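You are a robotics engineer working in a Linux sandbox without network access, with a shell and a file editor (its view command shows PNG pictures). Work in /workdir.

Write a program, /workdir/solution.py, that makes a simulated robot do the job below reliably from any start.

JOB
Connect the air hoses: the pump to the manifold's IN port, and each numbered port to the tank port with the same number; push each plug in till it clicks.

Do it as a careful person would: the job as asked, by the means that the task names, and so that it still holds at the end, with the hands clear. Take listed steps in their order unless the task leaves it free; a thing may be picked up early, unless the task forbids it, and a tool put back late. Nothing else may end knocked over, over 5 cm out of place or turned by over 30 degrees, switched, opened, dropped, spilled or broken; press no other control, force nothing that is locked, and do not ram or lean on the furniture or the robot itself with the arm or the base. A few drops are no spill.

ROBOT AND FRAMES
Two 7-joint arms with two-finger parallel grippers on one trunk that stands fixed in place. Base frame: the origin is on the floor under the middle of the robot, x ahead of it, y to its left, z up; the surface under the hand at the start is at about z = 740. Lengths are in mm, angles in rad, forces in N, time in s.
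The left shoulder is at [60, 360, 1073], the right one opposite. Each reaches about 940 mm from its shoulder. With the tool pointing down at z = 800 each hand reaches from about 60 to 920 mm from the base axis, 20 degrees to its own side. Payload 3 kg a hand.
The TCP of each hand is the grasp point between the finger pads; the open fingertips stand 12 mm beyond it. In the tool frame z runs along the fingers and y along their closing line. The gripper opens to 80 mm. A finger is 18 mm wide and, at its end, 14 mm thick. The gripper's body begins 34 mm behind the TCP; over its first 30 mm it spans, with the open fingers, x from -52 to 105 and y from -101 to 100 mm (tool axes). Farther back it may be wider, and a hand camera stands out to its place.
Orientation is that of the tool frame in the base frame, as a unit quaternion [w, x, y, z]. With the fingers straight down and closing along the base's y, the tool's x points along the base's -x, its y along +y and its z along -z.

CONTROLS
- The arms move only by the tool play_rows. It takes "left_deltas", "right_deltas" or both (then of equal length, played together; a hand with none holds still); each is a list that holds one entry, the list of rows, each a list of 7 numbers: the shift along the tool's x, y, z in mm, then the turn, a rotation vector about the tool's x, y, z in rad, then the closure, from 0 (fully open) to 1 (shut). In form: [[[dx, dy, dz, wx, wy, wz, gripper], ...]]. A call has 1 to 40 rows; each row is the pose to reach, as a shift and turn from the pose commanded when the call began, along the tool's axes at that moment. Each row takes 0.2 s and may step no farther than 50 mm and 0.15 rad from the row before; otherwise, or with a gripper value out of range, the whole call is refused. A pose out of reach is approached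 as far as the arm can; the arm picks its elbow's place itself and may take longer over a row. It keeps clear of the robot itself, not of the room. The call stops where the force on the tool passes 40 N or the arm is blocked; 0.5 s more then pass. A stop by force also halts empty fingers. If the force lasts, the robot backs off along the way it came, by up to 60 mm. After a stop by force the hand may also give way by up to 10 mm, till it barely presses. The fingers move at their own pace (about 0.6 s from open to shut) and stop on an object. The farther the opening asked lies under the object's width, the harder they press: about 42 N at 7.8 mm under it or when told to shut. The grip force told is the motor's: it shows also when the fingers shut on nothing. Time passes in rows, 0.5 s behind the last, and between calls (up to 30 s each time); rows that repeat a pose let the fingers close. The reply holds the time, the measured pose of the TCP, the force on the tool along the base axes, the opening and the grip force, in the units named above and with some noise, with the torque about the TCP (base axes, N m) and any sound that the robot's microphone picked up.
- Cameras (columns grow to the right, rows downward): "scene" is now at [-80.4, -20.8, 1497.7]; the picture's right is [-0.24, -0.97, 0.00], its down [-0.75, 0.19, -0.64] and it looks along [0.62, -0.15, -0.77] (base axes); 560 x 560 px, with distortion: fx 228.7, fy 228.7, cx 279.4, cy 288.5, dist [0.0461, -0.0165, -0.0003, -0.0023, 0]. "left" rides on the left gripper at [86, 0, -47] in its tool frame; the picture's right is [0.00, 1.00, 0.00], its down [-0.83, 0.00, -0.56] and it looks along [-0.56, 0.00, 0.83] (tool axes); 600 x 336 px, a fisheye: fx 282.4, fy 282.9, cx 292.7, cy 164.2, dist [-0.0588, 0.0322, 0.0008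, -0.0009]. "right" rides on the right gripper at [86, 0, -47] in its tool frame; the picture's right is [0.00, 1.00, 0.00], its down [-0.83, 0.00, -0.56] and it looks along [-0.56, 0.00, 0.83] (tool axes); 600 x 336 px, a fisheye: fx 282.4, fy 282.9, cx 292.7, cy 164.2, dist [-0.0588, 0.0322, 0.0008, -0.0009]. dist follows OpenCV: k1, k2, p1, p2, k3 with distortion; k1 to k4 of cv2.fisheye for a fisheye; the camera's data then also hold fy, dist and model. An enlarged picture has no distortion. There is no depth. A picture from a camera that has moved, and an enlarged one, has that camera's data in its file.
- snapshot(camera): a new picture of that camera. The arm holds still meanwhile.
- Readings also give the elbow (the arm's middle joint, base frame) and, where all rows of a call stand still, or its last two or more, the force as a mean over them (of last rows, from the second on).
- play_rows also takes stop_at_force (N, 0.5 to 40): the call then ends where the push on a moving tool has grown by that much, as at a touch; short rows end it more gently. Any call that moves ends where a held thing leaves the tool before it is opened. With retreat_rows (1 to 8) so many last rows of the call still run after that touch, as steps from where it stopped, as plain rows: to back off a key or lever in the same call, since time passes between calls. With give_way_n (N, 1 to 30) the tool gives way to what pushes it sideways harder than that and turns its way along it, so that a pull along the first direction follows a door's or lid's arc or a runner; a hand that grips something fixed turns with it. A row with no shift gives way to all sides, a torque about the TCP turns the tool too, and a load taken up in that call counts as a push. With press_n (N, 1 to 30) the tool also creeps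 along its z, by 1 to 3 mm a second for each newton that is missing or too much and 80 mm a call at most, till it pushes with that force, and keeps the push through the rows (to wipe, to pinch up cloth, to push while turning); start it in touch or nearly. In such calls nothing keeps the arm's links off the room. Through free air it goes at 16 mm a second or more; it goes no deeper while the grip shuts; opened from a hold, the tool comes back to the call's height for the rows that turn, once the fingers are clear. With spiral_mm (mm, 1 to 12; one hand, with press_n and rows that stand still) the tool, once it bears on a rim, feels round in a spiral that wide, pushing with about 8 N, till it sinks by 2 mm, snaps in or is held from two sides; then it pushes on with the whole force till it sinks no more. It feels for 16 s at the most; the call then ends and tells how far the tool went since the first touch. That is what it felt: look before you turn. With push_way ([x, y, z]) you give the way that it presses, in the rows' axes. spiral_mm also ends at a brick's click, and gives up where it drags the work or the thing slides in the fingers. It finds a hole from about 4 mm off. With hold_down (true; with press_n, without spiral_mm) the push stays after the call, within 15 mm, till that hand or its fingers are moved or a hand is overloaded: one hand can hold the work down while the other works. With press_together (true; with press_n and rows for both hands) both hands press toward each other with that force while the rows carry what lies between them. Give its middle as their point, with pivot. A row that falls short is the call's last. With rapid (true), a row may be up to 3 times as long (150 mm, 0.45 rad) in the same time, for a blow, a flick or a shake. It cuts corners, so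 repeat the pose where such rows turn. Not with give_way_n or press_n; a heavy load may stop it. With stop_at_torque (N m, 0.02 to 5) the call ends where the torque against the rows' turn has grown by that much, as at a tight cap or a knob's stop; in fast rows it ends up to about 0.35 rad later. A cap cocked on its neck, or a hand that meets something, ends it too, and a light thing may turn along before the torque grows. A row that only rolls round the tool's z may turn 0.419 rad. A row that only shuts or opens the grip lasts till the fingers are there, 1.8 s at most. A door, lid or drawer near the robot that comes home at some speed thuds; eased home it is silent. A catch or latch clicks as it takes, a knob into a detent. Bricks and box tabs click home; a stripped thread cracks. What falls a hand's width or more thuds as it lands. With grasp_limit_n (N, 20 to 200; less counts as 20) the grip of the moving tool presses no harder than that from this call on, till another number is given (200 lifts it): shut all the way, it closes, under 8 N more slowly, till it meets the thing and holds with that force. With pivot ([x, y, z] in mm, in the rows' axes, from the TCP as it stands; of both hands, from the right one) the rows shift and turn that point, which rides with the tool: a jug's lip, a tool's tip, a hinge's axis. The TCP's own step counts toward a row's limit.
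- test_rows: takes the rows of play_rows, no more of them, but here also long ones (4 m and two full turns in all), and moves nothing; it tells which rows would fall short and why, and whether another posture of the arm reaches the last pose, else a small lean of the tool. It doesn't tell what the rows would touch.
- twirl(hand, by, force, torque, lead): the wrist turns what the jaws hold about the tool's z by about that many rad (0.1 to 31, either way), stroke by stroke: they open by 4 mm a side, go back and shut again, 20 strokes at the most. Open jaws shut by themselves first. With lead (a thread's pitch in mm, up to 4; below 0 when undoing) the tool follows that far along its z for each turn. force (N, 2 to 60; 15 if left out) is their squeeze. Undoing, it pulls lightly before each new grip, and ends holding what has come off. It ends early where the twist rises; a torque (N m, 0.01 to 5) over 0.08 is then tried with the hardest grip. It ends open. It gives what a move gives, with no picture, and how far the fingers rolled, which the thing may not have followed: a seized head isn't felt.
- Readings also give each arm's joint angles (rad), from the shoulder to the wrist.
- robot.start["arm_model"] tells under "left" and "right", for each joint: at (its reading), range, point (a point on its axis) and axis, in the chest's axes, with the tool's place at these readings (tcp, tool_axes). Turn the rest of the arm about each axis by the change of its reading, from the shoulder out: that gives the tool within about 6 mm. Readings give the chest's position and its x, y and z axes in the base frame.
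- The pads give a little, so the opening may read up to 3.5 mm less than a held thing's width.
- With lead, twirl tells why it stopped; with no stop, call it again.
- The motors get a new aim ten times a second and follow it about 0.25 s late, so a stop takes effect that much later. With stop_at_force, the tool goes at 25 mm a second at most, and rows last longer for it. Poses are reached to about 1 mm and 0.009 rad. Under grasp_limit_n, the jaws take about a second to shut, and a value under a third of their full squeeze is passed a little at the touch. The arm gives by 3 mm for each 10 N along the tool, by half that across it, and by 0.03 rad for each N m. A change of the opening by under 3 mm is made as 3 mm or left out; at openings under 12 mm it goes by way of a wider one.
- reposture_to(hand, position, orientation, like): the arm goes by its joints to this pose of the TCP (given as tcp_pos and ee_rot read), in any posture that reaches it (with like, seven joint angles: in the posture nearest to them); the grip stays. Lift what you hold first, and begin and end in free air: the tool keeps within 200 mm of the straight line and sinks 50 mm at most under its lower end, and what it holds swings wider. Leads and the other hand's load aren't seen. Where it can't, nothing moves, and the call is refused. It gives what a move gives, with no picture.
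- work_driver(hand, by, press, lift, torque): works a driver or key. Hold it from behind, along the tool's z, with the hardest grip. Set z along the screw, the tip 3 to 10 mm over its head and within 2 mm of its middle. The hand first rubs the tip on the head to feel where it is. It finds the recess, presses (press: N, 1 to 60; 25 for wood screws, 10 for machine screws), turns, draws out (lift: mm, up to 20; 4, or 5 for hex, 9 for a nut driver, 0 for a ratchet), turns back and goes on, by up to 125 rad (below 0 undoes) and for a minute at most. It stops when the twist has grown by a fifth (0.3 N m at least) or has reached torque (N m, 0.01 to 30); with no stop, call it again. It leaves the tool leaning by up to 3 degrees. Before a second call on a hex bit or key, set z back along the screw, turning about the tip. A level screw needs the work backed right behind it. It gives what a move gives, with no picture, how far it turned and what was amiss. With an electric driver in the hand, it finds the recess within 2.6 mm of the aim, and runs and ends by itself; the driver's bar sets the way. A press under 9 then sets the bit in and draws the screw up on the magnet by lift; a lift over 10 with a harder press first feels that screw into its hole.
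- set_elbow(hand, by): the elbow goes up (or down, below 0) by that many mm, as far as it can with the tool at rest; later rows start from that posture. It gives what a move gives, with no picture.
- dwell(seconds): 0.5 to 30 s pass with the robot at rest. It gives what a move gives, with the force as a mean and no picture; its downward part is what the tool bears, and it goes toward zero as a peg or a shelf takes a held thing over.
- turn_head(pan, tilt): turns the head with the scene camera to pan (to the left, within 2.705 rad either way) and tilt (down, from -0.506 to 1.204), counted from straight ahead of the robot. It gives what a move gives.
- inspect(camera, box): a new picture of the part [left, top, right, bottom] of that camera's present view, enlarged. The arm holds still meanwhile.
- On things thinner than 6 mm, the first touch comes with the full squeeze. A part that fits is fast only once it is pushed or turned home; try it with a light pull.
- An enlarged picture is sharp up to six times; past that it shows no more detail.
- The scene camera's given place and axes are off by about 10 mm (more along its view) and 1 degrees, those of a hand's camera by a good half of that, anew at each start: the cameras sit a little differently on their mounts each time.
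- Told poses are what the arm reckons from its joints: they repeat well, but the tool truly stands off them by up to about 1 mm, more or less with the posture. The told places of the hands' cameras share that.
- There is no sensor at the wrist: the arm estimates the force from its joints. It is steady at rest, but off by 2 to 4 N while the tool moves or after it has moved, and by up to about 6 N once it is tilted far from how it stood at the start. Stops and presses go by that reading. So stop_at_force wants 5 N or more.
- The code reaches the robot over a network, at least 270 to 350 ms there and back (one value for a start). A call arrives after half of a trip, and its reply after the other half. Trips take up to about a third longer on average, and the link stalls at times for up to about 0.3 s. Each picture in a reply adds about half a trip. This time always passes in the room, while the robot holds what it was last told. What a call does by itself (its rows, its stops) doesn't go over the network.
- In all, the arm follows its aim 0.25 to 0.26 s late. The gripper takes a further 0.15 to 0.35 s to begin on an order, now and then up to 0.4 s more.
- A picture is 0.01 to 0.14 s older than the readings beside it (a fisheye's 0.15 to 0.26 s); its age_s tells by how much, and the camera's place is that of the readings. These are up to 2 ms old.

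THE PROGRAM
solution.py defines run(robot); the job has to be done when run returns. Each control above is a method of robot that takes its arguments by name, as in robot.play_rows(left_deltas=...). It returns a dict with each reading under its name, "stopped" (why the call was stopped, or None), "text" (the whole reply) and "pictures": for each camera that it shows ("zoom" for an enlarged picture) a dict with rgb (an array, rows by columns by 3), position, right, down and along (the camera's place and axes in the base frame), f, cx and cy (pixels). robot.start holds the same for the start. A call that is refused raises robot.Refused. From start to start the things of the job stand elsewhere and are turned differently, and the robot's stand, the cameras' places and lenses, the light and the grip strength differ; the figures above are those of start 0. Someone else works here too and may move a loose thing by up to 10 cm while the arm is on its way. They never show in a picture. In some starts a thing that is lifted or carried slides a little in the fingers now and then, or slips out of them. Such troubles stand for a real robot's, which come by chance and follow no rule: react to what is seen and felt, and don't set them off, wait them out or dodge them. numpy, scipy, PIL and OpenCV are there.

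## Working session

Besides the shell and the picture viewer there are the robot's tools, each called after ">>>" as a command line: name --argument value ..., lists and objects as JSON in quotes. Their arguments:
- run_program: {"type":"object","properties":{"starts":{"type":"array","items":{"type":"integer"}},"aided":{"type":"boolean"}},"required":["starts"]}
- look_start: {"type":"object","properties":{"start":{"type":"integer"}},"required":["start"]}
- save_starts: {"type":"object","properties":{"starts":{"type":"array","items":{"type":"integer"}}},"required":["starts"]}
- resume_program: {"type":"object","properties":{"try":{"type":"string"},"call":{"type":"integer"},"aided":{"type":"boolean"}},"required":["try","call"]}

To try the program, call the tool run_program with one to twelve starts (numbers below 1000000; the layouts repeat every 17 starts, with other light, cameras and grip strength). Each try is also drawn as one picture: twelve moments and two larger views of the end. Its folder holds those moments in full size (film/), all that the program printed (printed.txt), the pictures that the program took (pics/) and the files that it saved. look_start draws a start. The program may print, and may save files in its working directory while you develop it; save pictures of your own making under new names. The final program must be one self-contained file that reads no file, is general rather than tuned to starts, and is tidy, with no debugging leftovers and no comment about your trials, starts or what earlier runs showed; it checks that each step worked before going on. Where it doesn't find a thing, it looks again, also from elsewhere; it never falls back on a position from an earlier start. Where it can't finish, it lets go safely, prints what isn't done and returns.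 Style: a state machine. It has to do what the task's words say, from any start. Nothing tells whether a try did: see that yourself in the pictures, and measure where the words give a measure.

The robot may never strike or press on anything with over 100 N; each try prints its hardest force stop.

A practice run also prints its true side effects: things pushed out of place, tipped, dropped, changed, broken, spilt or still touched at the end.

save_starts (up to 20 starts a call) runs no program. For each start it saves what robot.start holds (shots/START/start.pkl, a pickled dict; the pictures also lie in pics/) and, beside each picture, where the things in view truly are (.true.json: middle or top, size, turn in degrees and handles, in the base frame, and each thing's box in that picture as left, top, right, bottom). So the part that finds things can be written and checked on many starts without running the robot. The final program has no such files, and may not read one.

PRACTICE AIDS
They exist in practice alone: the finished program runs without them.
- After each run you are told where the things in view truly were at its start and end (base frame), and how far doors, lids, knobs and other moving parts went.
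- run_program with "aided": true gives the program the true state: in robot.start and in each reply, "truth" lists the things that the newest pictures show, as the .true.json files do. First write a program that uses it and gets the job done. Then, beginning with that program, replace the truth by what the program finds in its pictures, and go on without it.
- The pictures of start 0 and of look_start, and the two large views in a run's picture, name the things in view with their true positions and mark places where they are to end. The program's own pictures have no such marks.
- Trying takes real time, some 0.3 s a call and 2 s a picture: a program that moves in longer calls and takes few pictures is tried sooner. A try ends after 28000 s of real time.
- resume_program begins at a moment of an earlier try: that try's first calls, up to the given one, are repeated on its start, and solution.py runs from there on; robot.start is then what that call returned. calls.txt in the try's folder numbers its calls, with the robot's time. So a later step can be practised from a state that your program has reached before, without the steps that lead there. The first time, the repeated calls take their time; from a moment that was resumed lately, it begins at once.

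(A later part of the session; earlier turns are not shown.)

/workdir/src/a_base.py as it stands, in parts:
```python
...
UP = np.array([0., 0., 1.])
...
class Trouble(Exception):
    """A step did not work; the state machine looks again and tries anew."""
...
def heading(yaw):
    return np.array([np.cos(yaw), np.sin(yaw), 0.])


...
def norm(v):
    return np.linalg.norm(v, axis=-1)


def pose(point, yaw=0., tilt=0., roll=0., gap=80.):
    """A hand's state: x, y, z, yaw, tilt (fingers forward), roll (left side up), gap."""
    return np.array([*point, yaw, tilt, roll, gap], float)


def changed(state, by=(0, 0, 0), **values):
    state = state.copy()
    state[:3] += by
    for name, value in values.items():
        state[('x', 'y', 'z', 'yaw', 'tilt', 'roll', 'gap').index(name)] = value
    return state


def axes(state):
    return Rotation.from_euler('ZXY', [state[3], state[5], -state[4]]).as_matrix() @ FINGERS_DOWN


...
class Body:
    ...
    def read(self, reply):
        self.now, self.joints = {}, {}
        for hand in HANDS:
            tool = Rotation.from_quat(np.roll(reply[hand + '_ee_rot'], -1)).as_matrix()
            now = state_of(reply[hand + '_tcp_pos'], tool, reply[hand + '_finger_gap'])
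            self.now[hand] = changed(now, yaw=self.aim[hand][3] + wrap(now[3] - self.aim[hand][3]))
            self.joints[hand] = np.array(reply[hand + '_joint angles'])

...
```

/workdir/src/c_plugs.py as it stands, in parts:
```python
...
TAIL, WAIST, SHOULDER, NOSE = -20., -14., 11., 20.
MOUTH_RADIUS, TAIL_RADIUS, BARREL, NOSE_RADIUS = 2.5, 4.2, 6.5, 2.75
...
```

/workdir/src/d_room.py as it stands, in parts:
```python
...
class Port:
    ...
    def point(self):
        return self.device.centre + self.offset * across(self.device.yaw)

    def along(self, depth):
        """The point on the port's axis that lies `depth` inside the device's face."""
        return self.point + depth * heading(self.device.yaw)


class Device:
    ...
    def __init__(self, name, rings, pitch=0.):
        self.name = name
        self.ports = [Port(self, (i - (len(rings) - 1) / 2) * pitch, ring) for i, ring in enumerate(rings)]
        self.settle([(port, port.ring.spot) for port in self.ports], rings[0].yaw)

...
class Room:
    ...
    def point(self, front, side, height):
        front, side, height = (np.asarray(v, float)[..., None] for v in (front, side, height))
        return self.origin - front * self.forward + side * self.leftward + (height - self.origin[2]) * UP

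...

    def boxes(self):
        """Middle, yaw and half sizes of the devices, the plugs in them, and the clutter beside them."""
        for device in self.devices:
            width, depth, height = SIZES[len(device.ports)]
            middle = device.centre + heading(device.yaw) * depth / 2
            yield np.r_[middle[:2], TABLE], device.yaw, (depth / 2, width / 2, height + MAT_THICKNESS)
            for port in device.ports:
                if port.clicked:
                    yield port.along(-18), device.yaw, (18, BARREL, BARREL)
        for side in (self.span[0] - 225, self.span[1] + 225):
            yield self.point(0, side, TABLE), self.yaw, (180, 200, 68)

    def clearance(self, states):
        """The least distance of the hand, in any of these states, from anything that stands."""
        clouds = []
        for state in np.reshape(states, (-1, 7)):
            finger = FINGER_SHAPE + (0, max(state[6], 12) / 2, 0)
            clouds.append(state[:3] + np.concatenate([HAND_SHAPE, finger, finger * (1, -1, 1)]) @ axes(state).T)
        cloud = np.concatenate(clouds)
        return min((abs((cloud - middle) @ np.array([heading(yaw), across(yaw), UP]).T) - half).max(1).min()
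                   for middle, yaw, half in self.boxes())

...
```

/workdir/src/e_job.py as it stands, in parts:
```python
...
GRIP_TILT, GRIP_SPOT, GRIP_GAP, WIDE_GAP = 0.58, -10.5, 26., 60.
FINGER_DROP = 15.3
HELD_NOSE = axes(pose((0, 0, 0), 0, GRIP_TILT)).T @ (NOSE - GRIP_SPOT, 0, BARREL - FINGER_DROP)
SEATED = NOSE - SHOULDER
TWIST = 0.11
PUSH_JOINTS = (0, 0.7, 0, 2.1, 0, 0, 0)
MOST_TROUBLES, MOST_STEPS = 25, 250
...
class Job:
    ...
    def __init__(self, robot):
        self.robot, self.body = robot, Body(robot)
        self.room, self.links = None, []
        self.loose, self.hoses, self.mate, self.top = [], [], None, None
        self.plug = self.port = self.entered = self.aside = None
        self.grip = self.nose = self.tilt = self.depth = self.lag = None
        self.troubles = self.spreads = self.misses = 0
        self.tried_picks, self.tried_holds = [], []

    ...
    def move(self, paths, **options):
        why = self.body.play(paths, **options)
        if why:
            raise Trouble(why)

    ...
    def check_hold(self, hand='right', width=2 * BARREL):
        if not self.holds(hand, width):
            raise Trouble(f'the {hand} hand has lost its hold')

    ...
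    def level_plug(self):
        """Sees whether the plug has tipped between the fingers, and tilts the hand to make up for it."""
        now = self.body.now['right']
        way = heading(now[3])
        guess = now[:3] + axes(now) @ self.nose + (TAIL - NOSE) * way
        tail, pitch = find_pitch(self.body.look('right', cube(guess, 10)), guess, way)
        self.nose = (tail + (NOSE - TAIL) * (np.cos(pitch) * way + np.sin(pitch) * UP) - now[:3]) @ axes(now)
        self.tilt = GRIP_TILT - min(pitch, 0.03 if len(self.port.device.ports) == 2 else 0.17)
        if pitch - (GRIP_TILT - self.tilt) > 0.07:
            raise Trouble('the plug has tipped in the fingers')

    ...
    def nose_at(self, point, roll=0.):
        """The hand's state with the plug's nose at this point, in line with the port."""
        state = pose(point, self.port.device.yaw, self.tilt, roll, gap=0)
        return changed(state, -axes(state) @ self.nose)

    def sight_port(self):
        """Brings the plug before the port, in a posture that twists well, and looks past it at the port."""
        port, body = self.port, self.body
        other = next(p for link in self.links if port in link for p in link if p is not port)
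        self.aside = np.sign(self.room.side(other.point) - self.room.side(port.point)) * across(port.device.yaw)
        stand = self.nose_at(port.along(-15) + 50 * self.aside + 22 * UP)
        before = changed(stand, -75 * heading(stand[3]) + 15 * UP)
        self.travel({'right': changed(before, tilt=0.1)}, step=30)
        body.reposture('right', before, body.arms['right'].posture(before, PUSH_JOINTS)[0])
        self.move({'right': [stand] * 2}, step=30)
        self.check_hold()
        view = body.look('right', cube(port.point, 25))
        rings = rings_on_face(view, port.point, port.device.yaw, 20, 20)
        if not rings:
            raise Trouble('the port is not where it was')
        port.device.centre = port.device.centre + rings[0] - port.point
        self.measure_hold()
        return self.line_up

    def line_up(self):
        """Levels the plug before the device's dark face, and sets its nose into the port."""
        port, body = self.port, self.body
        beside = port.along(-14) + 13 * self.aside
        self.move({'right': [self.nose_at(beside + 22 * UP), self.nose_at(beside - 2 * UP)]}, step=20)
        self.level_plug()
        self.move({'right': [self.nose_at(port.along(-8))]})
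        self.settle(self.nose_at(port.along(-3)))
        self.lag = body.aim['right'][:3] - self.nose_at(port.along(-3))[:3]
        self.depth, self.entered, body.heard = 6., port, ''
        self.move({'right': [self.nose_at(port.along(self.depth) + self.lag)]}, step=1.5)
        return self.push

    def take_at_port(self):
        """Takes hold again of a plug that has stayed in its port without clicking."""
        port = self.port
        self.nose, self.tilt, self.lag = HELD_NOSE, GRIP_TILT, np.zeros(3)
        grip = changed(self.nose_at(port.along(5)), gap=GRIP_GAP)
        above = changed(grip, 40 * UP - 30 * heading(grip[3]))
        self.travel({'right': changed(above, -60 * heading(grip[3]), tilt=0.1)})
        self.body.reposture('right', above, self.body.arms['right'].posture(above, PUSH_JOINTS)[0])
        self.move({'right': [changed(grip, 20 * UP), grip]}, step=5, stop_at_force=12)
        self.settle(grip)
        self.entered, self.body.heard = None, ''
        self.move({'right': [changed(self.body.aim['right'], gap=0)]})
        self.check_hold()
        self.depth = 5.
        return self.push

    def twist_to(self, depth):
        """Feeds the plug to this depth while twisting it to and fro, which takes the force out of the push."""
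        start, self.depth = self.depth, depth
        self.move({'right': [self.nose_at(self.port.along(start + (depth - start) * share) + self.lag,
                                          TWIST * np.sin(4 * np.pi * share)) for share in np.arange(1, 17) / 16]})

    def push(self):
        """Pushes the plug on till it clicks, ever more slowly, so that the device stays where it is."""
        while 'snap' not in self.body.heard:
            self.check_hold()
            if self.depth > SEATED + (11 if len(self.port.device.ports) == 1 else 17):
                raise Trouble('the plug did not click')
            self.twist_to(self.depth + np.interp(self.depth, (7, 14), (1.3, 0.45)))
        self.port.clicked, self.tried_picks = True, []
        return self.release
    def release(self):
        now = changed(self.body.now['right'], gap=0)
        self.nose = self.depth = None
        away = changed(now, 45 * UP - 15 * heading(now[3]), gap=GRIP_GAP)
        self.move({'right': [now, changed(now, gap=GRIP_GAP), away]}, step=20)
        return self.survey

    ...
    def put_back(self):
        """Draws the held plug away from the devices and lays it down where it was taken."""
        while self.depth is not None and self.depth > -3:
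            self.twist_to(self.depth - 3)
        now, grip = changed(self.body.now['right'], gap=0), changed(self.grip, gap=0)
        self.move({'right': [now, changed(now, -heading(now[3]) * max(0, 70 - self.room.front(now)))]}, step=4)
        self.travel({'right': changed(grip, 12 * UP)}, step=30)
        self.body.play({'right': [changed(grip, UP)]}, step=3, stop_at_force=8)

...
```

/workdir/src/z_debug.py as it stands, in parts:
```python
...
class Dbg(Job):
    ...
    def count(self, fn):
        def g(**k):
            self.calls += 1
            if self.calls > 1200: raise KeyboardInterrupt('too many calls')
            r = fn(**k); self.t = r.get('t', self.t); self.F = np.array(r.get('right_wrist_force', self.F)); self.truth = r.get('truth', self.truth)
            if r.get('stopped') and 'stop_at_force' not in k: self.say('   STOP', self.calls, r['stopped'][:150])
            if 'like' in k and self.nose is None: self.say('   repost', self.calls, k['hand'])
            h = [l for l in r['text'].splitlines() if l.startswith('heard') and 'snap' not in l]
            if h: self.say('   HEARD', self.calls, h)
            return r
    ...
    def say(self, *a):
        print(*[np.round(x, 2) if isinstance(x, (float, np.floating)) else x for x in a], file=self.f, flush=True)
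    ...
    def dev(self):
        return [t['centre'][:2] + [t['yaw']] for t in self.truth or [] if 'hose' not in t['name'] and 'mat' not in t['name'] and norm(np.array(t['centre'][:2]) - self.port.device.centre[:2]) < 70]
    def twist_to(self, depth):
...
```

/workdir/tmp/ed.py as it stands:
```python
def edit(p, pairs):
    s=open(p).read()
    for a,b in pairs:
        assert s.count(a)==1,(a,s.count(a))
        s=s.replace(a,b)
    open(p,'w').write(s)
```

View /workdir/tmp/v.png

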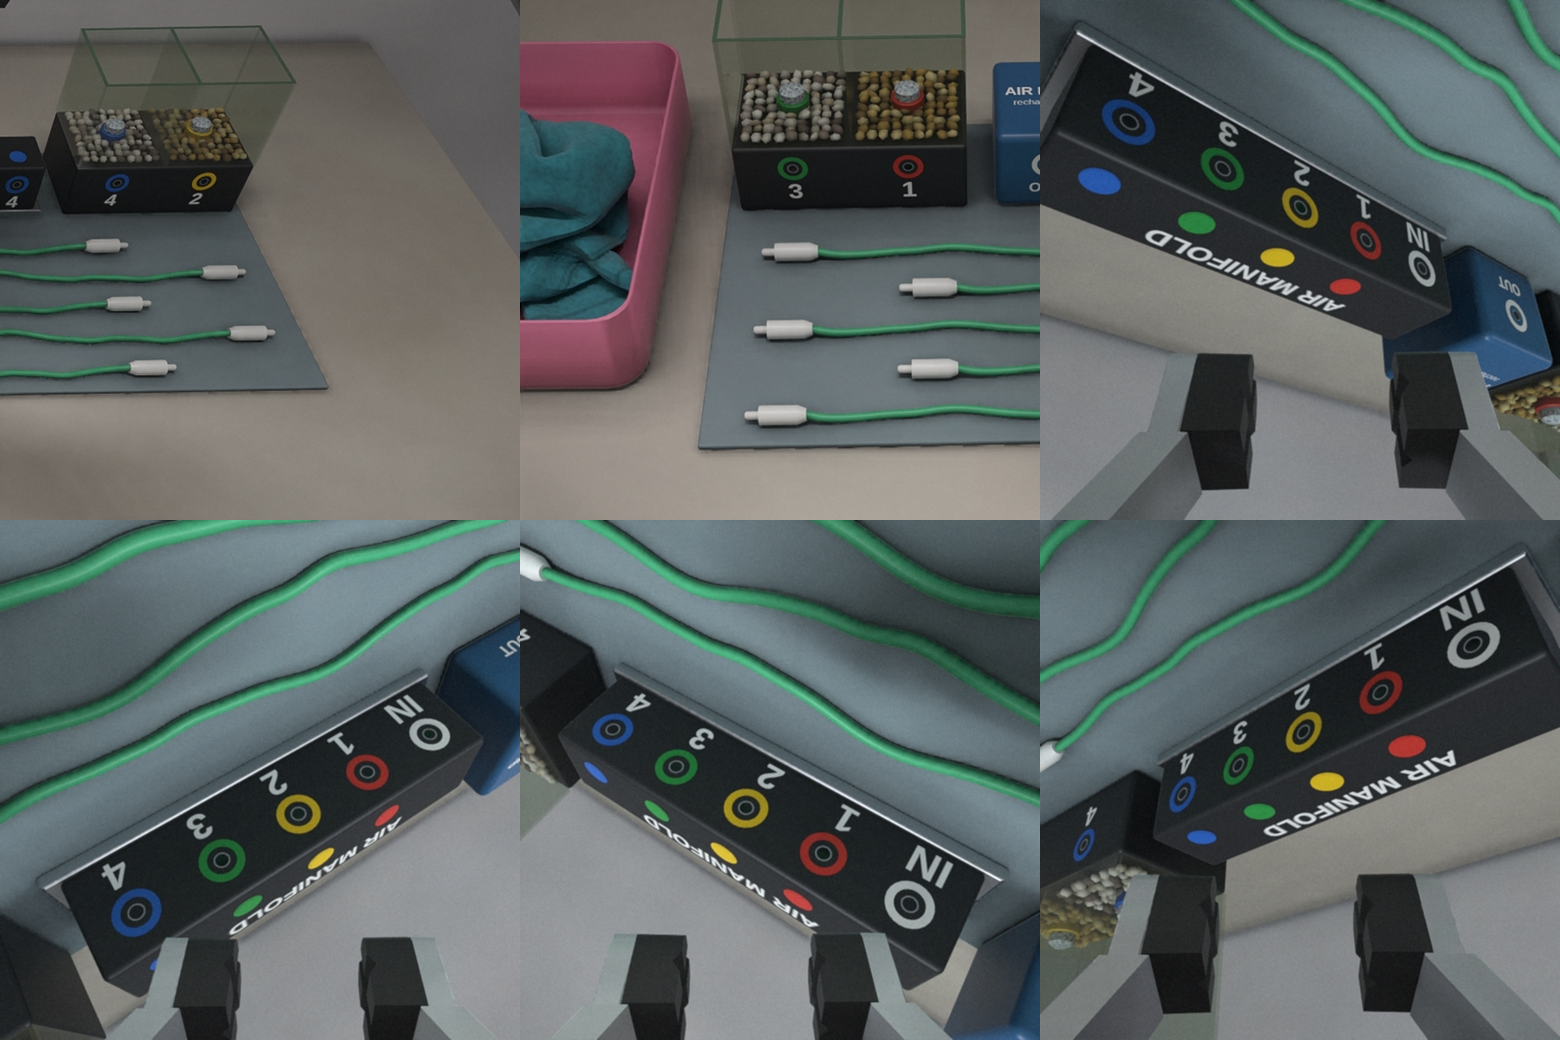

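```bash
cd /workdir; cat > tmp/e1.py <<'EOF'
import sys; sys.path.insert(0, 'tmp')
from ed import edit
edit('src/e_job.py', [
("""HELD_NOSE = axes(pose((0, 0, 0), 0, GRIP_TILT)).T @ (NOSE - GRIP_SPOT, 0, BARREL - FINGER_DROP)
""", """# The point on the plug's axis about which it pivots between the pads, along the plug and in the tool's axes.
PIVOT = -8.
HELD_PIVOT = axes(pose((0, 0, 0), 0, GRIP_TILT)).T @ (PIVOT - GRIP_SPOT, 0, BARREL - FINGER_DROP)
"""),
("self.grip = self.nose = self.tilt = self.depth = self.lag = None", "self.grip = self.nose = self.pivot = self.tilt = self.depth = self.lag = None"),
("""        self.nose = (tail + (NOSE - TAIL) * (np.cos(pitch) * way + np.sin(pitch) * UP) - now[:3]) @ axes(now)
""", """        line = np.cos(pitch) * way + np.sin(pitch) * UP
        self.nose, self.pivot = ((tail + (spot - TAIL) * line - now[:3]) @ axes(now) for spot in (NOSE, PIVOT))
"""),
("""    def sight_port(self):
""", """    def in_port(self, depth, tilt, roll=0.):
        \"\"\"The hand's state with the plug lying level and this deep in the port.\"\"\"
        state = pose(self.port.along(depth - NOSE + PIVOT) + self.lag, self.port.device.yaw, tilt, roll, gap=0)
        return changed(state, -axes(state) @ self.pivot)

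    def sight_port(self):
"""),
("""        self.lag = body.aim['right'][:3] - self.nose_at(port.along(-3))[:3]
        self.depth, self.entered, body.heard = 6., port, ''
""", """        self.lag = body.aim['right'][:3] - self.nose_at(port.along(-3))[:3] + 0.5 * UP
        self.depth, self.entered, body.heard = 4., port, ''
"""),
("""        port = self.port
        self.nose, self.tilt, self.lag = HELD_NOSE, GRIP_TILT, np.zeros(3)
        grip = changed(self.nose_at(port.along(5)), gap=GRIP_GAP)
""", """        self.pivot, self.tilt, self.lag = HELD_PIVOT, GRIP_TILT, np.zeros(3)
        grip = changed(self.in_port(5, GRIP_TILT), gap=GRIP_GAP)
"""),
("""    def twist_to(self, depth):
        \"\"\"Feeds the plug to this depth while twisting it to and fro, which takes the force out of the push.\"\"\"
        start, self.depth = self.depth, depth
        self.move({'right': [self.nose_at(self.port.along(start + (depth - start) * share) + self.lag,
                                          TWIST * np.sin(4 * np.pi * share)) for share in np.arange(1, 17) / 16]})

    def push(self):
        \"\"\"Pushes the plug on till it clicks, ever more slowly, so that the device stays where it is.\"\"\"
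        while 'snap' not in self.body.heard:
            self.check_hold()
            if self.depth > SEATED + (11 if len(self.port.device.ports) == 1 else 17):
                raise Trouble('the plug did not click')
            self.twist_to(self.depth + np.interp(self.depth, (7, 14), (1.3, 0.45)))
""", """    def twist_to(self, depth, tilt):
        \"\"\"Feeds the plug to this depth while twisting it to and fro, which takes the force out of the push.\"\"\"
        steps = np.linspace((self.depth, self.tilt, 0), (depth, tilt, 4 * np.pi), 17)[1:]
        self.lag[2] += LEAN_DROP * (tilt - self.tilt)
        self.depth, self.tilt = depth, tilt
        self.move({'right': [self.in_port(*step, TWIST * np.sin(phase)) for *step, phase in steps]})
        now = self.body.now['right']
        sunk = self.port.point[2] - 0.2 - (now[:3] + axes(now) @ self.pivot)[2]
        self.lag[2] = np.clip(self.lag[2] + 0.7 * sunk, -4, 3)

    def lean(self, depth):
        \"\"\"The hand's tilt at this depth: coming upright round the level plug, it presses the device to the mat.\"\"\"
        device = self.port.device
        if device.is_tank:
            return min(self.tilt, np.interp(depth, (7, 15), (GRIP_TILT, GRIP_TILT - 0.035)))
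        tilt = min(self.tilt, np.interp(depth, (6, 10, 23), (GRIP_TILT, 0.34, 0.22)))
        while tilt < GRIP_TILT and self.room.clearance(self.in_port(depth - 2, tilt), beside=device) < 0:
            tilt += 0.01
        return tilt

    def push(self):
        \"\"\"Pushes the plug on till it clicks, slowly, so that the device stays where it is.\"\"\"
        while 'snap' not in self.body.heard:
            self.check_hold()
            if self.depth > SEATED + 14:
                raise Trouble('the plug did not click')
            depth = self.depth + np.interp(self.depth, (4, 6, 14), (2, 1.3, 0.8))
            self.twist_to(depth, self.lean(depth))
"""),
("self.nose = self.depth = None\n        away", "self.grip = self.depth = None\n        away"),
("""            self.twist_to(self.depth - 3)
        now, grip = changed(self.body.now['right'], gap=0), changed(self.grip, gap=0)
""", """            self.twist_to(self.depth - 3, self.tilt)
        now, grip = changed(self.body.now['right'], gap=0), changed(self.grip, tilt=self.tilt, gap=0)
"""),
("min(pitch, 0.03 if len(self.port.device.ports) == 2 else 0.17)", "min(pitch, 0.03 if self.port.device.is_tank else 0.17)"),
("TWIST = 0.11\n", "TWIST, LEAN_DROP = 0.11, 8.\n"),
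])
edit('src/e_job.py', [("self.grip = self.depth = None\n        away", "self.nose = self.depth = None\n        away"),
("        self.pivot, self.tilt, self.lag = HELD_PIVOT, GRIP_TILT, np.zeros(3)\n", "        self.nose = self.pivot = HELD_PIVOT\n        self.tilt, self.lag = GRIP_TILT, np.zeros(3)\n")])
edit('src/d_room.py', [
("        self.name = name\n", "        self.name, self.is_tank = name, len(rings) == 2\n"),
("    def boxes(self):\n", "    def boxes(self, beside):\n"),
("        for device in self.devices:\n            width", "        for device in set(self.devices) - {beside}:\n            width"),
("""    def clearance(self, states):
        \"\"\"The least distance of the hand, in any of these states, from anything that stands.\"\"\"""", """    def clearance(self, states, beside=None):
        \"\"\"The least distance of the hand, in any of these states, from all that stands (beside one device).\"\"\""""),
("in self.boxes())", "in self.boxes(beside))"),
])
edit('src/z_debug.py', [
("""    def twist_to(self, depth):
        super().twist_to(depth)
        b = self.body; now = b.now['right']
        self.say('     ', depth, now[:3] + axes(now) @ self.nose - self.port.point, self.F,""", """    def twist_to(self, depth, tilt):
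        super().twist_to(depth, tilt)
        b = self.body; now = b.now['right']
        self.say('     ', depth, tilt, self.lag[2], now[:3] + axes(now) @ self.pivot + 28 * heading(now[3]) - self.port.point, self.F,"""),
("and norm(np.array(t['centre'][:2]) - self.port.device.centre[:2]) < 70]", "and norm(np.array(t['centre'][:2]) - self.port.device.centre[:2]) < 75]"),
])
EOF
python3 tmp/e1.py && ./mk.sh && grep -n "self.nose is not None\|self.nose" src/e_job.py; cat tmp/mkx.sh; ls tmp/*.py | head -50
```

```text
31:        self.grip = self.nose = self.pivot = self.tilt = self.depth = self.lag = None
440:        self.nose, self.tilt = (nose - now[:3]) @ axes(now) * (1, 0, 1), GRIP_TILT
448:        guess = now[:3] + axes(now) @ self.nose + (WAIST - NOSE) * way
451:        self.nose = self.nose + shift @ axes(now)
457:        guess = now[:3] + axes(now) @ self.nose + (TAIL - NOSE) * way
460:        self.nose, self.pivot = ((tail + (spot - TAIL) * line - now[:3]) @ axes(now) for spot in (NOSE, PIVOT))
470:        return changed(state, -axes(state) @ self.nose)
482:        stand = self.nose_at(port.along(-15) + 50 * self.aside + 22 * UP)
500:        self.move({'right': [self.nose_at(beside + 22 * UP), self.nose_at(beside - 2 * UP)]}, step=20)
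502:        self.move({'right': [self.nose_at(port.along(-8))]})
503:        self.settle(self.nose_at(port.along(-3)))
504:        self.lag = body.aim['right'][:3] - self.nose_at(port.along(-3))[:3] + 0.5 * UP
506:        self.move({'right': [self.nose_at(port.along(self.depth) + self.lag)]}, step=1.5)
511:        self.nose = self.pivot = HELD_PIVOT
558:        self.nose = self.depth = None
577:            if self.nose is not None and self.holds('right'):
580:            self.nose = self.depth = None
cd /workdir; (cat src/[a-z]_*.py; echo "$2"; cat tmp/$1.py) > solution.py
tmp/L.py
tmp/ba.py
tmp/bin.py
tmp/c1.py
tmp/cal.py
tmp/e1.py
tmp/e16.py
tmp/e17.py
tmp/e18.py
tmp/ed.py
tmp/faults.py
tmp/grid.py
tmp/j1.py
tmp/k1.py
tmp/kin.py
tmp/lib0.py
tmp/m1.py
tmp/m2.py
tmp/mont.py
tmp/p1.py
tmp/p2.py
tmp/p3.py
tmp/p4.py
tmp/p5.py
tmp/p6.py
tmp/pk.py
tmp/plan.py
tmp/ring0.py
tmp/shares.py
tmp/tile.py
tmp/v.py
tmp/v2.py
tmp/x1.py
tmp/x2.py
tmp/x3.py
tmp/x4.py
tmp/x5.py
tmp/x6.py
tmp/x7.py
tmp/x8.py
```

```bash
cd /workdir; cat > tmp/e1.py <<'EOF'
import sys; sys.path.insert(0, 'tmp')
from ed import edit
edit('src/e_job.py', [
("        self.nose = self.pivot = HELD_PIVOT\n        self.tilt, self.lag = GRIP_TILT, np.zeros(3)\n", "        self.pivot, self.tilt, self.lag = HELD_PIVOT, GRIP_TILT, np.zeros(3)\n"),
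("        self.check_hold()\n        self.depth = 5.\n", "        self.check_hold()\n        self.carrying, self.depth = True, 5.\n"),
("self.nose, self.tilt = (nose - now[:3]) @ axes(now) * (1, 0, 1), GRIP_TILT\n", "self.carrying, self.nose, self.tilt = True, (nose - now[:3]) @ axes(now) * (1, 0, 1), GRIP_TILT\n"),
("self.nose = self.depth = None\n        away", "self.carrying, self.depth = False, None\n        away"),
("if self.nose is not None and self.holds", "if self.carrying and self.holds"),
("            self.nose = self.depth = None\n", "            self.carrying, self.depth = False, None\n"),
("        self.troubles = self.spreads", "        self.carrying = False\n        self.troubles = self.spreads"),
])
edit('src/z_debug.py', [("and self.nose is None", "and not self.carrying")])
EOF
python3 tmp/e1.py && ./mk.sh && cat tmp/L.py
```

```text
import pickle,glob,time,json
exec(''.join(open(f).read() for f in sorted(glob.glob('/workdir/src/[a-y]_*.py'))))
np.set_printoptions(precision=1,suppress=True,linewidth=200)
def load(f,mend=np.zeros(6)):
    d=json.load(open(f[:-4]+'.json')); d['rgb']=cv2.imread(f)[...,::-1].copy(); return View(d,mend)
```

>>> run_program --starts '[38,39,34]' --aided true

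```text
start 38: the program ran to its end; ended at 977 s after 450 calls; force stops 0; side effects: none; picture: runs/047_start38/film.png
truly, at the start (base frame, mm): green air hose middle [688.0, -142.0, 748.0]; hose plug middle [684.0, 128.0, 751.0], turned -163.0 degrees; hose plug middle [691.0, -411.0, 752.0], turned -32.0 degrees; green air hose middle [651.0, -242.0, 748.0]; hose plug middle [647.0, 27.0, 751.0], turned -163.0 degrees; hose plug middle [655.0, -511.0, 752.0], turned -32.0 degrees; green air hose middle [612.0, -143.0, 748.0]; hose plug middle [608.0, 127.0, 751.0], turned -163.0 degrees; hose plug middle [615.0, -412.0, 751.0], turned -8.0 degrees; green air hose middle [575.0, -243.0, 748.0]; hose plug middle [571.0, 26.0, 751.0], turned -156.0 degrees; hose plug middle [579.0, -512.0, 751.0], turned -9.0 degrees; green air hose middle [536.0, -144.0, 748.0]; hose plug middle [532.0, 126.0, 751.0], turned -154.0 degrees; hose plug middle [539.0, -413.0, 751.0], turned -9.0 degrees; blue and yellow twin tank middle [787.0, -465.0, 822.0], turned -89.0 degrees
truly, at the end (base frame, mm): green air hose middle [647.0, -80.0, 763.0]; hose plug middle [729.0, 126.0, 787.0], turned 86.0 degrees; hose plug middle [740.0, -281.0, 787.0], turned 97.0 degrees; green air hose middle [613.0, -377.0, 763.0]; hose plug middle [740.0, -238.0, 786.0], turned -77.0 degrees; hose plug middle [738.0, -508.0, 786.0], turned 138.0 degrees; green air hose middle [605.0, -80.0, 763.0]; hose plug middle [730.0, 43.0, 786.0], turned 57.0 degrees; hose plug middle [739.0, -194.0, 786.0], turned 123.0 degrees; green air hose middle [602.0, -378.0, 764.0]; hose plug middle [741.0, -325.0, 786.0], turned -84.0 degrees; hose plug middle [737.0, -424.0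, 786.0], turned -105.0 degrees; green air hose middle [599.0, -117.0, 767.0]; hose plug middle [732.0, -58.0, 788.0], turned 107.0 degrees; hose plug middle [739.0, -151.0, 787.0], turned 106.0 degrees; air manifold middle [787.0, -237.0, 776.0], turned -89.0 degrees
all five hoses are connected, and each plug has clicked

start 39: the program ran to its end; ended at 1372 s after 593 calls; force stops 2, the hardest at 47 N; side effects: none; picture: runs/047_start39/film.png
truly, at the start (base frame, mm): green air hose middle [678.0, -127.0, 748.0]; hose plug middle [682.0, 142.0, 751.0], turned -165.0 degrees; hose plug middle [674.0, -396.0, 752.0], turned -33.0 degrees; green air hose middle [638.0, -226.0, 748.0]; hose plug middle [642.0, 43.0, 751.0], turned -165.0 degrees; hose plug middle [634.0, -496.0, 752.0], turned -33.0 degrees; green air hose middle [602.0, -126.0, 748.0]; hose plug middle [606.0, 143.0, 751.0], turned -165.0 degrees; hose plug middle [598.0, -395.0, 751.0], turned -10.0 degrees; green air hose middle [562.0, -225.0, 748.0]; hose plug middle [566.0, 44.0, 751.0], turned -157.0 degrees; hose plug middle [559.0, -495.0, 751.0], turned -10.0 degrees; green air hose middle [526.0, -125.0, 748.0]; hose plug middle [530.0, 144.0, 751.0], turned -156.0 degrees; hose plug middle [522.0, -394.0, 751.0], turned -10.0 degrees; green and red twin tank middle [776.0, 97.0, 822.0], turned -91.0 degrees
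truly, at the end (base frame, mm): green air hose middle [635.0, -63.0, 763.0]; hose plug middle [725.0, 138.0, 787.0], turned 84.0 degrees; hose plug middle [723.0, -268.0, 786.0], turned 106.0 degrees; green air hose middle [607.0, -370.0, 764.0]; hose plug middle [723.0, -224.0, 787.0], turned -83.0 degrees; hose plug middle [740.0, -493.0, 786.0], turned 97.0 degrees; green air hose middle [595.0, -65.0, 763.0]; hose plug middle [726.0, 55.0, 786.0], turned 39.0 degrees; hose plug middle [724.0, -180.0, 786.0], turned 100.0 degrees; green air hose middle [392.0, -214.0, 743.0]; hose plug middle [423.0, 52.0, 747.0], turned -13.0 degrees; hose plug middle [391.0, -483.0, 747.0], turned -2.0 degrees; green air hose middle [340.0, -218.0, 743.0]; hose plug middle [342.0, 51.0, 747.0], turned -168.0 degrees; hose plug middle [336.0, -488.0, 747.0], turned -4.0 degrees; air manifold middle [770.0, -225.0, 776.0], turned -91.0 degrees
find_devices: 9 ports are in sight, not ten
push: the plug did not click
push: the plug did not click
free_plug: stopped in row 12 (right hand): the force on the tool passed its limit at 46 N (the readings are from after the stop); the commanded pose is now the measured one
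free_plug: stopped in row 12 (right hand): the force on the tool passed its limit at 47 N (the readings are from after the stop); the commanded pose is now the measured one
push: the plug did not click
not done: the hose between the right tank and the manifold
not done: the hose between the manifold and the pump

start 34: the program ran to its end; ended at 911 s after 439 calls; force stops 0; side effects: none; picture: runs/047_start34/film.png
truly, at the start (base frame, mm): green air hose middle [687.0, -126.0, 748.0]; hose plug middle [685.0, 144.0, 751.0], turned -164.0 degrees; hose plug middle [688.0, -395.0, 752.0], turned -32.0 degrees; green air hose middle [649.0, -226.0, 748.0]; hose plug middle [648.0, 44.0, 751.0], turned -164.0 degrees; hose plug middle [651.0, -495.0, 752.0], turned -32.0 degrees; green air hose middle [611.0, -126.0, 748.0]; hose plug middle [609.0, 143.0, 751.0], turned -164.0 degrees; hose plug middle [612.0, -395.0, 751.0], turned -9.0 degrees; green air hose middle [573.0, -226.0, 748.0]; hose plug middle [572.0, 43.0, 751.0], turned -156.0 degrees; hose plug middle [575.0, -496.0, 751.0], turned -9.0 degrees; green air hose middle [535.0, -126.0, 748.0]; hose plug middle [533.0, 143.0, 751.0], turned -155.0 degrees; hose plug middle [536.0, -396.0, 751.0], turned -9.0 degrees; green and red twin tank middle [780.0, 100.0, 822.0], turned -90.0 degrees
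truly, at the end (base frame, mm): green air hose middle [643.0, -63.0, 763.0]; hose plug middle [729.0, 142.0, 787.0], turned 84.0 degrees; hose plug middle [734.0, -265.0, 787.0], turned 96.0 degrees; green air hose middle [617.0, -366.0, 764.0]; hose plug middle [734.0, -222.0, 786.0], turned -77.0 degrees; hose plug middle [748.0, -500.0, 786.0], turned -173.0 degrees; green air hose middle [603.0, -64.0, 763.0]; hose plug middle [730.0, 59.0, 786.0], turned 76.0 degrees; hose plug middle [734.0, -178.0, 786.0], turned 106.0 degrees; green air hose middle [604.0, -381.0, 764.0]; hose plug middle [734.0, -309.0, 786.0], turned 72.0 degrees; hose plug middle [746.0, -417.0, 787.0], turned 101.0 degrees; green air hose middle [596.0, -97.0, 766.0]; hose plug middle [730.0, -42.0, 787.0], turned 97.0 degrees; hose plug middle [734.0, -134.0, 786.0], turned 104.0 degrees; air manifold middle [781.0, -222.0, 776.0], turned -90.0 degrees
all five hoses are connected, and each plug has clicked
```

```bash
cd /workdir; cat > tmp/sum.py <<'EOF'
import sys, glob
for d in sorted(glob.glob(f'/workdir/runs/{sys.argv[1]}_start*')):
    print('==', d[-11:]); L=open(d+'/log.txt').read().splitlines(); i=0
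    while i<len(L):
        if L[i].startswith('>> push'):
            h=L[i]; j=i+1
            while j<len(L) and L[j].startswith('      '): j+=1
            rows=L[i+1:j]; first=rows[0].split('[[')[1].split(']]')[0] if rows and '[[' in rows[0] else ''
            print(h[8:].ljust(30), len(rows), '|', first.replace('.0',''), '|', rows[-1][5:130].replace('.0,',',') if rows else '', '|', L[j][:30] if j<len(L) and L[j].startswith('!!') else '')
            i=j
        else:
            if L[i].startswith('!!') or 'STOP' in L[i] or 'HEARD' in L[i]: print('   ', L[i][:150])
            i+=1
EOF
python3 tmp/sum.py 047
```

```text
== 047_start34
102 196.2 manifold -44.0       7 | 772, -223, -90 |  12.68 0.32 -0.69 [11.  -0.  -0.5] [-5.4  0.5  1.9] [[774, -223, -89.0]] [91] [-0.   0.2] heard: snap | 
138 270.3 left tank 42.0       8 | 781, 100, -90 |  13.56 0.55 0.08 [11.3  1.9 -0.1] [-3.9  1.  -0.5] [[782, 101, -91.0]] [90] [0.  0.5] heard: snap | 
176 349.7 right tank -42.0     8 | 785, -450, -90 |  13.56 0.55 1.59 [11.4 -1.6 -0.1] [-4.4 -1.4 -3.5] [[787, -451, -88.0]] [90] [-0.2 -0.1] heard: snap | 
213 427.8 manifold 0.0         6 | 775, -223, -90 |  11.74 0.32 -0.45 [10.   0.2 -0.7] [-5.4 -1.1  0.5] [[776, -222, -90.0]] [90] [0.1 0.2] heard: snap | 
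248 496.4 manifold 44.0        7 |  |  12.68 0.32 -0.94 [10.8  0.2 -0.6] [-5.3  1.5  2.4] [[778, -222, -90.0]] [89] [0.  0.2] heard: snap | 
283 567.0 left tank -42.0      7 | 784, 101, -91 |  12.68 0.56 -0.3 [11.1 -0.7 -0. ] [-6.3 -4.5  1.3] [[785, 101, -90.0]] [89] [0.1 0.3] heard: snap | 
317 638.7 right tank 42.0      11 | 788, -450, -88 |  15.99 0.54 0.47 [14.8  3.  -0.5] [-3.5  4.2 -2.6] [[792, -449, -90.0]] [91] [-0.2 -0.2] heard: snap | 
357 729.0 manifold -88.0       7 | 778, -222, -90 |  12.68 0.32 -0.36 [10.9 -0.2 -0.3] [-6.  -1.4  1.7] [[780, -222, -90.0]] [90] [0.1 0.2] heard: snap | 
392 803.1 manifold 88.0        7 |  |  12.68 0.32 -1.03 [11.   0.1 -0.5] [-3.8  0.7  1.9] [] [92] [0.  0.3] heard: snap | 
427 876.2 pump 0.0             7 | 785, -42, -90 |  12.68 0.32 -1.8 [10.3  0.8 -0.2] [-8.1  0.4  3.5] [[787, -42, -90.0]] [89] [0.1 0.4] heard: snap | 
== 047_start38
104 205.2 manifold -44.0       7 | 774, -238, -89 |  12.68 0.32 -1.08 [10.9 -0.4 -0.2] [-6.5 -1.5  3.6] [[776, -238, -89.0]] [90] [-0.1  0.2] heard: snap | 
140 280.7 left tank 42.0       9 | 780, 85, -89 |  14.39 0.55 -2.05 [12.7  1.9  0. ] [-4.4 -1.   1.7] [[782, 86, -91.0]] [91] [0.1 0.4] heard: snap | 
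179 366.7 right tank -42.0     8 | 788, -465, -89 |  13.56 0.55 0.86 [11.2 -1.  -0. ] [-4.3 -3.2 -1.5] [[790, -466, -88.0]] [91] [-0.2 -0.1] heard: snap | 
216 447.0 manifold 0.0         8 | 777, -238, -89 |  13.56 0.31 -1.21 [11.   0.1 -0.3] [-6.7 -0.5  1.5] [[779, -238, -89.0]] [90] [0.1 0.2] heard: snap | 
253 526.1 manifold 44.0        6 |  |  11.74 0.32 -0.43 [10.5  0.5 -0.5] [-3.8 -3.4  1.6] [[780, -238, -89.0]] [90] [0.  0.2] heard: snap | 
288 599.3 left tank -42.0      7 | 784, 86, -90 |  12.68 0.56 -0.93 [10.9 -0.3 -0. ] [-7.  -0.2 -0.5] [[785, 85, -90.0]] [90] [0.1 0.2] heard: snap | 
323 674.5 right tank 42.0      9 | 791, -466, -88 |  14.39 0.55 1.68 [12.1  1.2 -0.1] [-4.3  2.  -1.9] [[793, -465, -89.0]] [92] [-0.2 -0.2] heard: snap | 
360 758.5 manifold -88.0       10 | 781, -238, -89 |  15.19 0.29 1.46 [13.2 -0.1 -0.4] [-2.4 -2.3 -2.2] [[784, -238, -88.0]] [87] [0.1 0.2] heard: snap | 
398 847.6 manifold 88.0        10 |  |  15.19 0.29 -0.13 [12.6  0.6 -0.3] [-6.  -0.6  0.8] [] [90] [0.  0.3] heard: snap | 
437 937.0 pump 0.0             8 | 786, -58, -89 |  13.56 0.31 -0.7 [12.4  0.9 -0.3] [-4.3  0.2  1.3] [[788, -58, -90.0]] [87] [0.1 0.4] heard: snap | 
== 047_start39
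    !! Trouble('9 ports are in sight, not ten') [ 649.6 -200.8 1050.     0.     0.     0.    26.3] [ 3.1  1.  -0.2] [ 0.1  0.2  0.1  1.9 -0.   1.1  0.3]
108 206.8 manifold -44.0       8 | 761, -226, -91 |  13.56 0.31 -0.65 [12.1 -0.2 -0.3] [-6.5 -0.5  0.8] [[763, -226, -91.0]] [88] [-0.   0.2] heard: snap | 
146 285.5 left tank 42.0       7 | 776, 97, -91 |  12.68 0.56 -1.82 [11.2  0.8  0.3] [-2.8  1.1  1. ] [[778, 97, -92.0]] [89] [0.1 0.4] heard: snap | 
183 363.8 right tank -42.0     20 | 769, -453, -91 |  23.19 0.54 -1.43 [22.2 -0.3  0.2] [-4.4 -0.5  2.1] [[778, -453, -90.0]] [95] [-0.4 -0.2]  | !! Trouble('the plug did not c
    !! Trouble('the plug did not click') [ 712.4 -494.4  796.9   -0.     0.5   -0.    11.5] [-4.4 -0.5  2.1] [-0.4  0.7  0.2  2.  -0.4 -0.2  0.1]
244 541.4 right tank -42.0     20 | 777, -453, -91 |  23.19 0.54 -1.03 [22.1 -0.3 -0.3] [-4.4 -1.   0.6] [[787, -453, -90.0]] [94] [-0.4 -0.1]  | !! Trouble('the plug did not c
    !! Trouble('the plug did not click') [ 720.7 -493.6  797.1   -0.     0.5   -0.    11.5] [-4.4 -1.   0.6] [-0.4  0.7  0.1  2.  -0.4 -0.1  0.1]
317 742.9 right tank -42.0     15 | 785, -454, -93 |  19.19 0.54 0.98 [17.7 -1.7 -0.5] [-5.8 -3.1 -4. ] [[790, -453, -91.0]] [91] [-0.3 -0.1] heard: snap | 
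       STOP 366 stopped in row 12 (right hand): the force on the tool passed its limit at 46 N (the readings are from after the stop); the commanded pose 
    !! Trouble('stopped in row 12 (right hand): the force on the tool passed its limit at 46 N (the readings are from after the stop); the commanded pose 
       STOP 394 stopped in row 12 (right hand): the force on the tool passed its limit at 47 N (the readings are from after the stop); the commanded pose 
    !! Trouble('stopped in row 12 (right hand): the force on the tool passed its limit at 47 N (the readings are from after the stop); the commanded pose 
451 1008.6 manifold 0.0        6 | 766, -224, -91 |  11.74 0.32 -0.62 [ 9.8 -0.2 -0.7] [-6.   0.3  1.3] [[767, -225, -91.0]] [89] [0.1 0.2] heard: snap | 
486 1078.8 manifold 44.0       8 |  |  13.56 0.31 -0.38 [12.2  0.2 -0.4] [-4.8  0.  -1.3] [[769, -225, -91.0]] [89] [0.  0.2] heard: snap | 
523 1155.4 left tank -42.0     8 | 780, 98, -91 |  13.56 0.55 -0.45 [12.3 -1.1 -0.2] [-4.8 -1.5 -1.5] [[781, 97, -90.0]] [90] [0.1 0.3] heard: snap | 
558 1233.1 right tank 42.0     20 | 792, -453, -91 |  23.19 0.54 0.5 [21.1  1.9 -0.2] [-5.4  2.2 -3.7] [[800, -454, -94.0]] [97] [-0.2 -0.1]  | !! Trouble('the plug did not c
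    !! Trouble('the plug did not click') [ 736.  -408.9  795.9   -0.     0.5   -0.    11.5] [-5.4  2.2 -3.7] [-0.2  0.7  0.1  2.  -0.2 -0.1  0.1]
```

```bash
cd /workdir; awk '/>> pick 16/{f=1} f{print; n++} n>100{exit}' runs/047_start39/log.txt | cut -c1-190
```

```text
(no output)
```

```bash
cd /workdir; awk '/>> release 33/{f=1} f{print; n++} n>32{exit}' runs/047_start39/log.txt | cut -c1-330; awk '/>> push 558/{f=1} f{print; n++} n>20{exit}' runs/047_start39/log.txt | cut -c1-190;  grep -B4 '>> push 558' runs/047_start39/log.txt | cut -c1-200
```

```text
>> release 332 804.2
>> survey 333 806.5
   repost 335 right
hoses 7 [[(275, -269, -90), (276, 270, 88)], [(330, -269, -91), (332, 270, 90)], [(384, -269, -91), (387, 269, 90)]] mate (137, 188, 89)
>> pick 338 811.5
>> free_plug 343 820.9
   carry 6.0 {'right': (134, 36, 84)} {'right': (117, -19, 109)}
>> survey 350 833.7
hoses 7 [[(275, -269, -90), (276, 270, 88)], [(330, -269, -91), (332, 270, 90)], [(384, -269, -91), (387, 269, 90)]] mate (137, 185, 90)
>> pick 354 838.4
>> free_plug 359 847.7
   carry 6.0 {'right': (134, 97, 94)} {'right': (139, 55, 109)}
   STOP 366 stopped in row 12 (right hand): the force on the tool passed its limit at 46 N (the readings are from after the stop); the commanded pose is now the m
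!! Trouble('stopped in row 12 (right hand): the force on the tool passed its limit at 46 N (the readings are from after the stop); the commanded pose is now the measured one') [ 584.8 -169.8  762.3    1.9    0.     0.    25.9] [ 0.6 -2.   0.4] [-0.1  0.6  0.4  2.1 -0.5  0.5 -1.2]
>> recover 366 858.5
>> survey 367 862.7
hoses 7 [[(275, -269, -90), (276, 270, 88)], [(330, -269, -91), (332, 270, 90)], [(384, -269, -91), (387, 269, 90)]] mate (137, 184, 89)
>> pick 371 867.4
>> free_plug 371 867.4
   carry 6.0 {'right': (133, 64, 89)} {'right': (128, 25, 109)}
>> survey 378 884.2
hoses 7 [[(275, -269, -90), (276, 270, 88)], [(330, -269, -91), (332, 270, 90)], [(384, -269, -90), (387, 270, 90)]] mate (136, 182, 89)
>> pick 382 888.9
>> free_plug 387 898.1
   carry 6.0 {'right': (136, 110, 93)} {'right': (145, 70, 109)}
   STOP 394 stopped in row 12 (right hand): the force on the tool passed its limit at 47 N (the readings are from after the stop); the commanded pose is now the m
!! Trouble('stopped in row 12 (right hand): the force on the tool passed its limit at 47 N (the readings are from after the stop); the commanded pose is now the measured one') [ 579.1 -155.   762.4    1.9   -0.    -0.    21.5] [3.  0.4 0.2] [-0.2  0.7  0.5  2.1 -0.7  0.5 -1.1]
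>> recover 394 908.9
>> survey 395 913.6
   repost 397 right
hoses 7 [[(275, -269, -90), (276, 270, 88)], [(330, -269, -91), (332, 270, 90)], [(384, -269, -91), (387, 270, 90)]] mate (137, 180, 86)
>> pick 400 920.0
>> free_plug 405 929.1
>> push 558 1233.1 right tank 42.0
      6.0 0.58 0.73 [ 4.3  0.  -0.7] [-4.1  0.5 -1.7] [[792.0, -453.0, -91.0]] [93] [-0.1 -0.2] 
      7.3 0.58 1.17 [ 5.2  0.1 -0.9] [-4.6 -0.3 -3.6] [[792.0, -453.0, -91.0]] [94] [-0.1 -0.2] 
      8.52 0.57 1.53 [ 6.2  0.1 -0.8] [-5.   0.4 -2.6] [[792.0, -453.0, -91.0]] [93] [-0.1 -0.2] 
      9.66 0.57 1.41 [ 7.1 -0.  -0.1] [-5.7  1.1 -1.8] [[792.0, -453.0, -91.0]] [93] [-0.1 -0.2] 
      10.73 0.56 1.38 [ 8.3  0.3 -0.2] [-5.   0.9 -4.4] [[792.0, -453.0, -91.0]] [93] [-0.1 -0.2] 
      11.74 0.56 1.36 [ 9.1  0.9 -0.2] [-6.7  1.9 -3.5] [[793.0, -453.0, -91.0]] [93] [-0.1 -0.2] 
      12.68 0.56 1.42 [10.1  1.1 -0.3] [-5.1  2.  -4.1] [[793.0, -453.0, -92.0]] [93] [-0.1 -0.2] 
      13.56 0.55 1.14 [10.8  1.5  0.2] [-5.   0.9 -3.5] [[793.0, -453.0, -92.0]] [93] [-0.1 -0.2] 
      14.39 0.55 0.94 [11.6  1.4  0. ] [-6.1  2.7 -1.7] [[794.0, -453.0, -92.0]] [93] [-0.2 -0.2] 
      15.19 0.54 0.75 [12.1  1.5  0. ] [-9.4  3.   0.3] [[794.0, -453.0, -92.0]] [94] [-0.2 -0.2] 
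      15.99 0.54 0.59 [13.1  1.3  0. ] [-9.9 -0.1  0.3] [[794.0, -453.0, -92.0]] [94] [-0.2 -0.2] 
      16.79 0.54 0.49 [14.3  1.8 -0.1] [-6.2  5.3 -1.5] [[795.0, -453.0, -93.0]] [94] [-0.2 -0.2] 
      17.59 0.54 0.18 [14.7  2.2  0.2] [-8.7  3.1 -2.1] [[795.0, -453.0, -93.0]] [94] [-0.2 -0.2] 
      18.39 0.54 0.15 [15.5  2.1 -0.2] [-10.2   3.2   1.1] [[796.0, -453.0, -93.0]] [94] [-0.2 -0.2] 
      19.19 0.54 0.11 [16.2  1.8 -0.2] [-9.   4.3  1.8] [[796.0, -453.0, -93.0]] [95] [-0.2 -0.2] 
      19.99 0.54 0.22 [17.3  1.9 -0.4] [-8.4  3.  -1.9] [[797.0, -453.0, -93.0]] [96] [-0.2 -0.2] 
      20.79 0.54 0.54 [18.5  1.7 -0.7] [-7.2  3.4 -1.8] [[798.0, -454.0, -94.0]] [96] [-0.2 -0.2] 
      21.59 0.54 0.37 [19.3  1.9  0. ] [-5.6  5.7 -3. ] [[799.0, -454.0, -94.0]] [96] [-0.2 -0.1] 
      22.39 0.54 0.47 [20.1  1.7 -0.3] [-5.5  4.1 -3.7] [[799.0, -454.0, -94.0]] [96] [-0.2 -0.2] 
      23.19 0.54 0.5 [21.1  1.9 -0.2] [-5.4  2.2 -3.7] [[800.0, -454.0, -94.0]] [97] [-0.2 -0.1] 
>> sight_port 547 1216.1
   hold [ 0.2 -0.  -1.2] nose [31.4 -0.3 -9.5] 11.8 true-model [0.8 0.3 0.1] 90 [ 0.   0.6 -0.   2.2 -0.  -0.3  0. ]
>> line_up 552 1224.3
   pitch -0.23 true 0 [ 0.4 -0.4  0.1]
>> push 558 1233.1 right tank 42.0
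```

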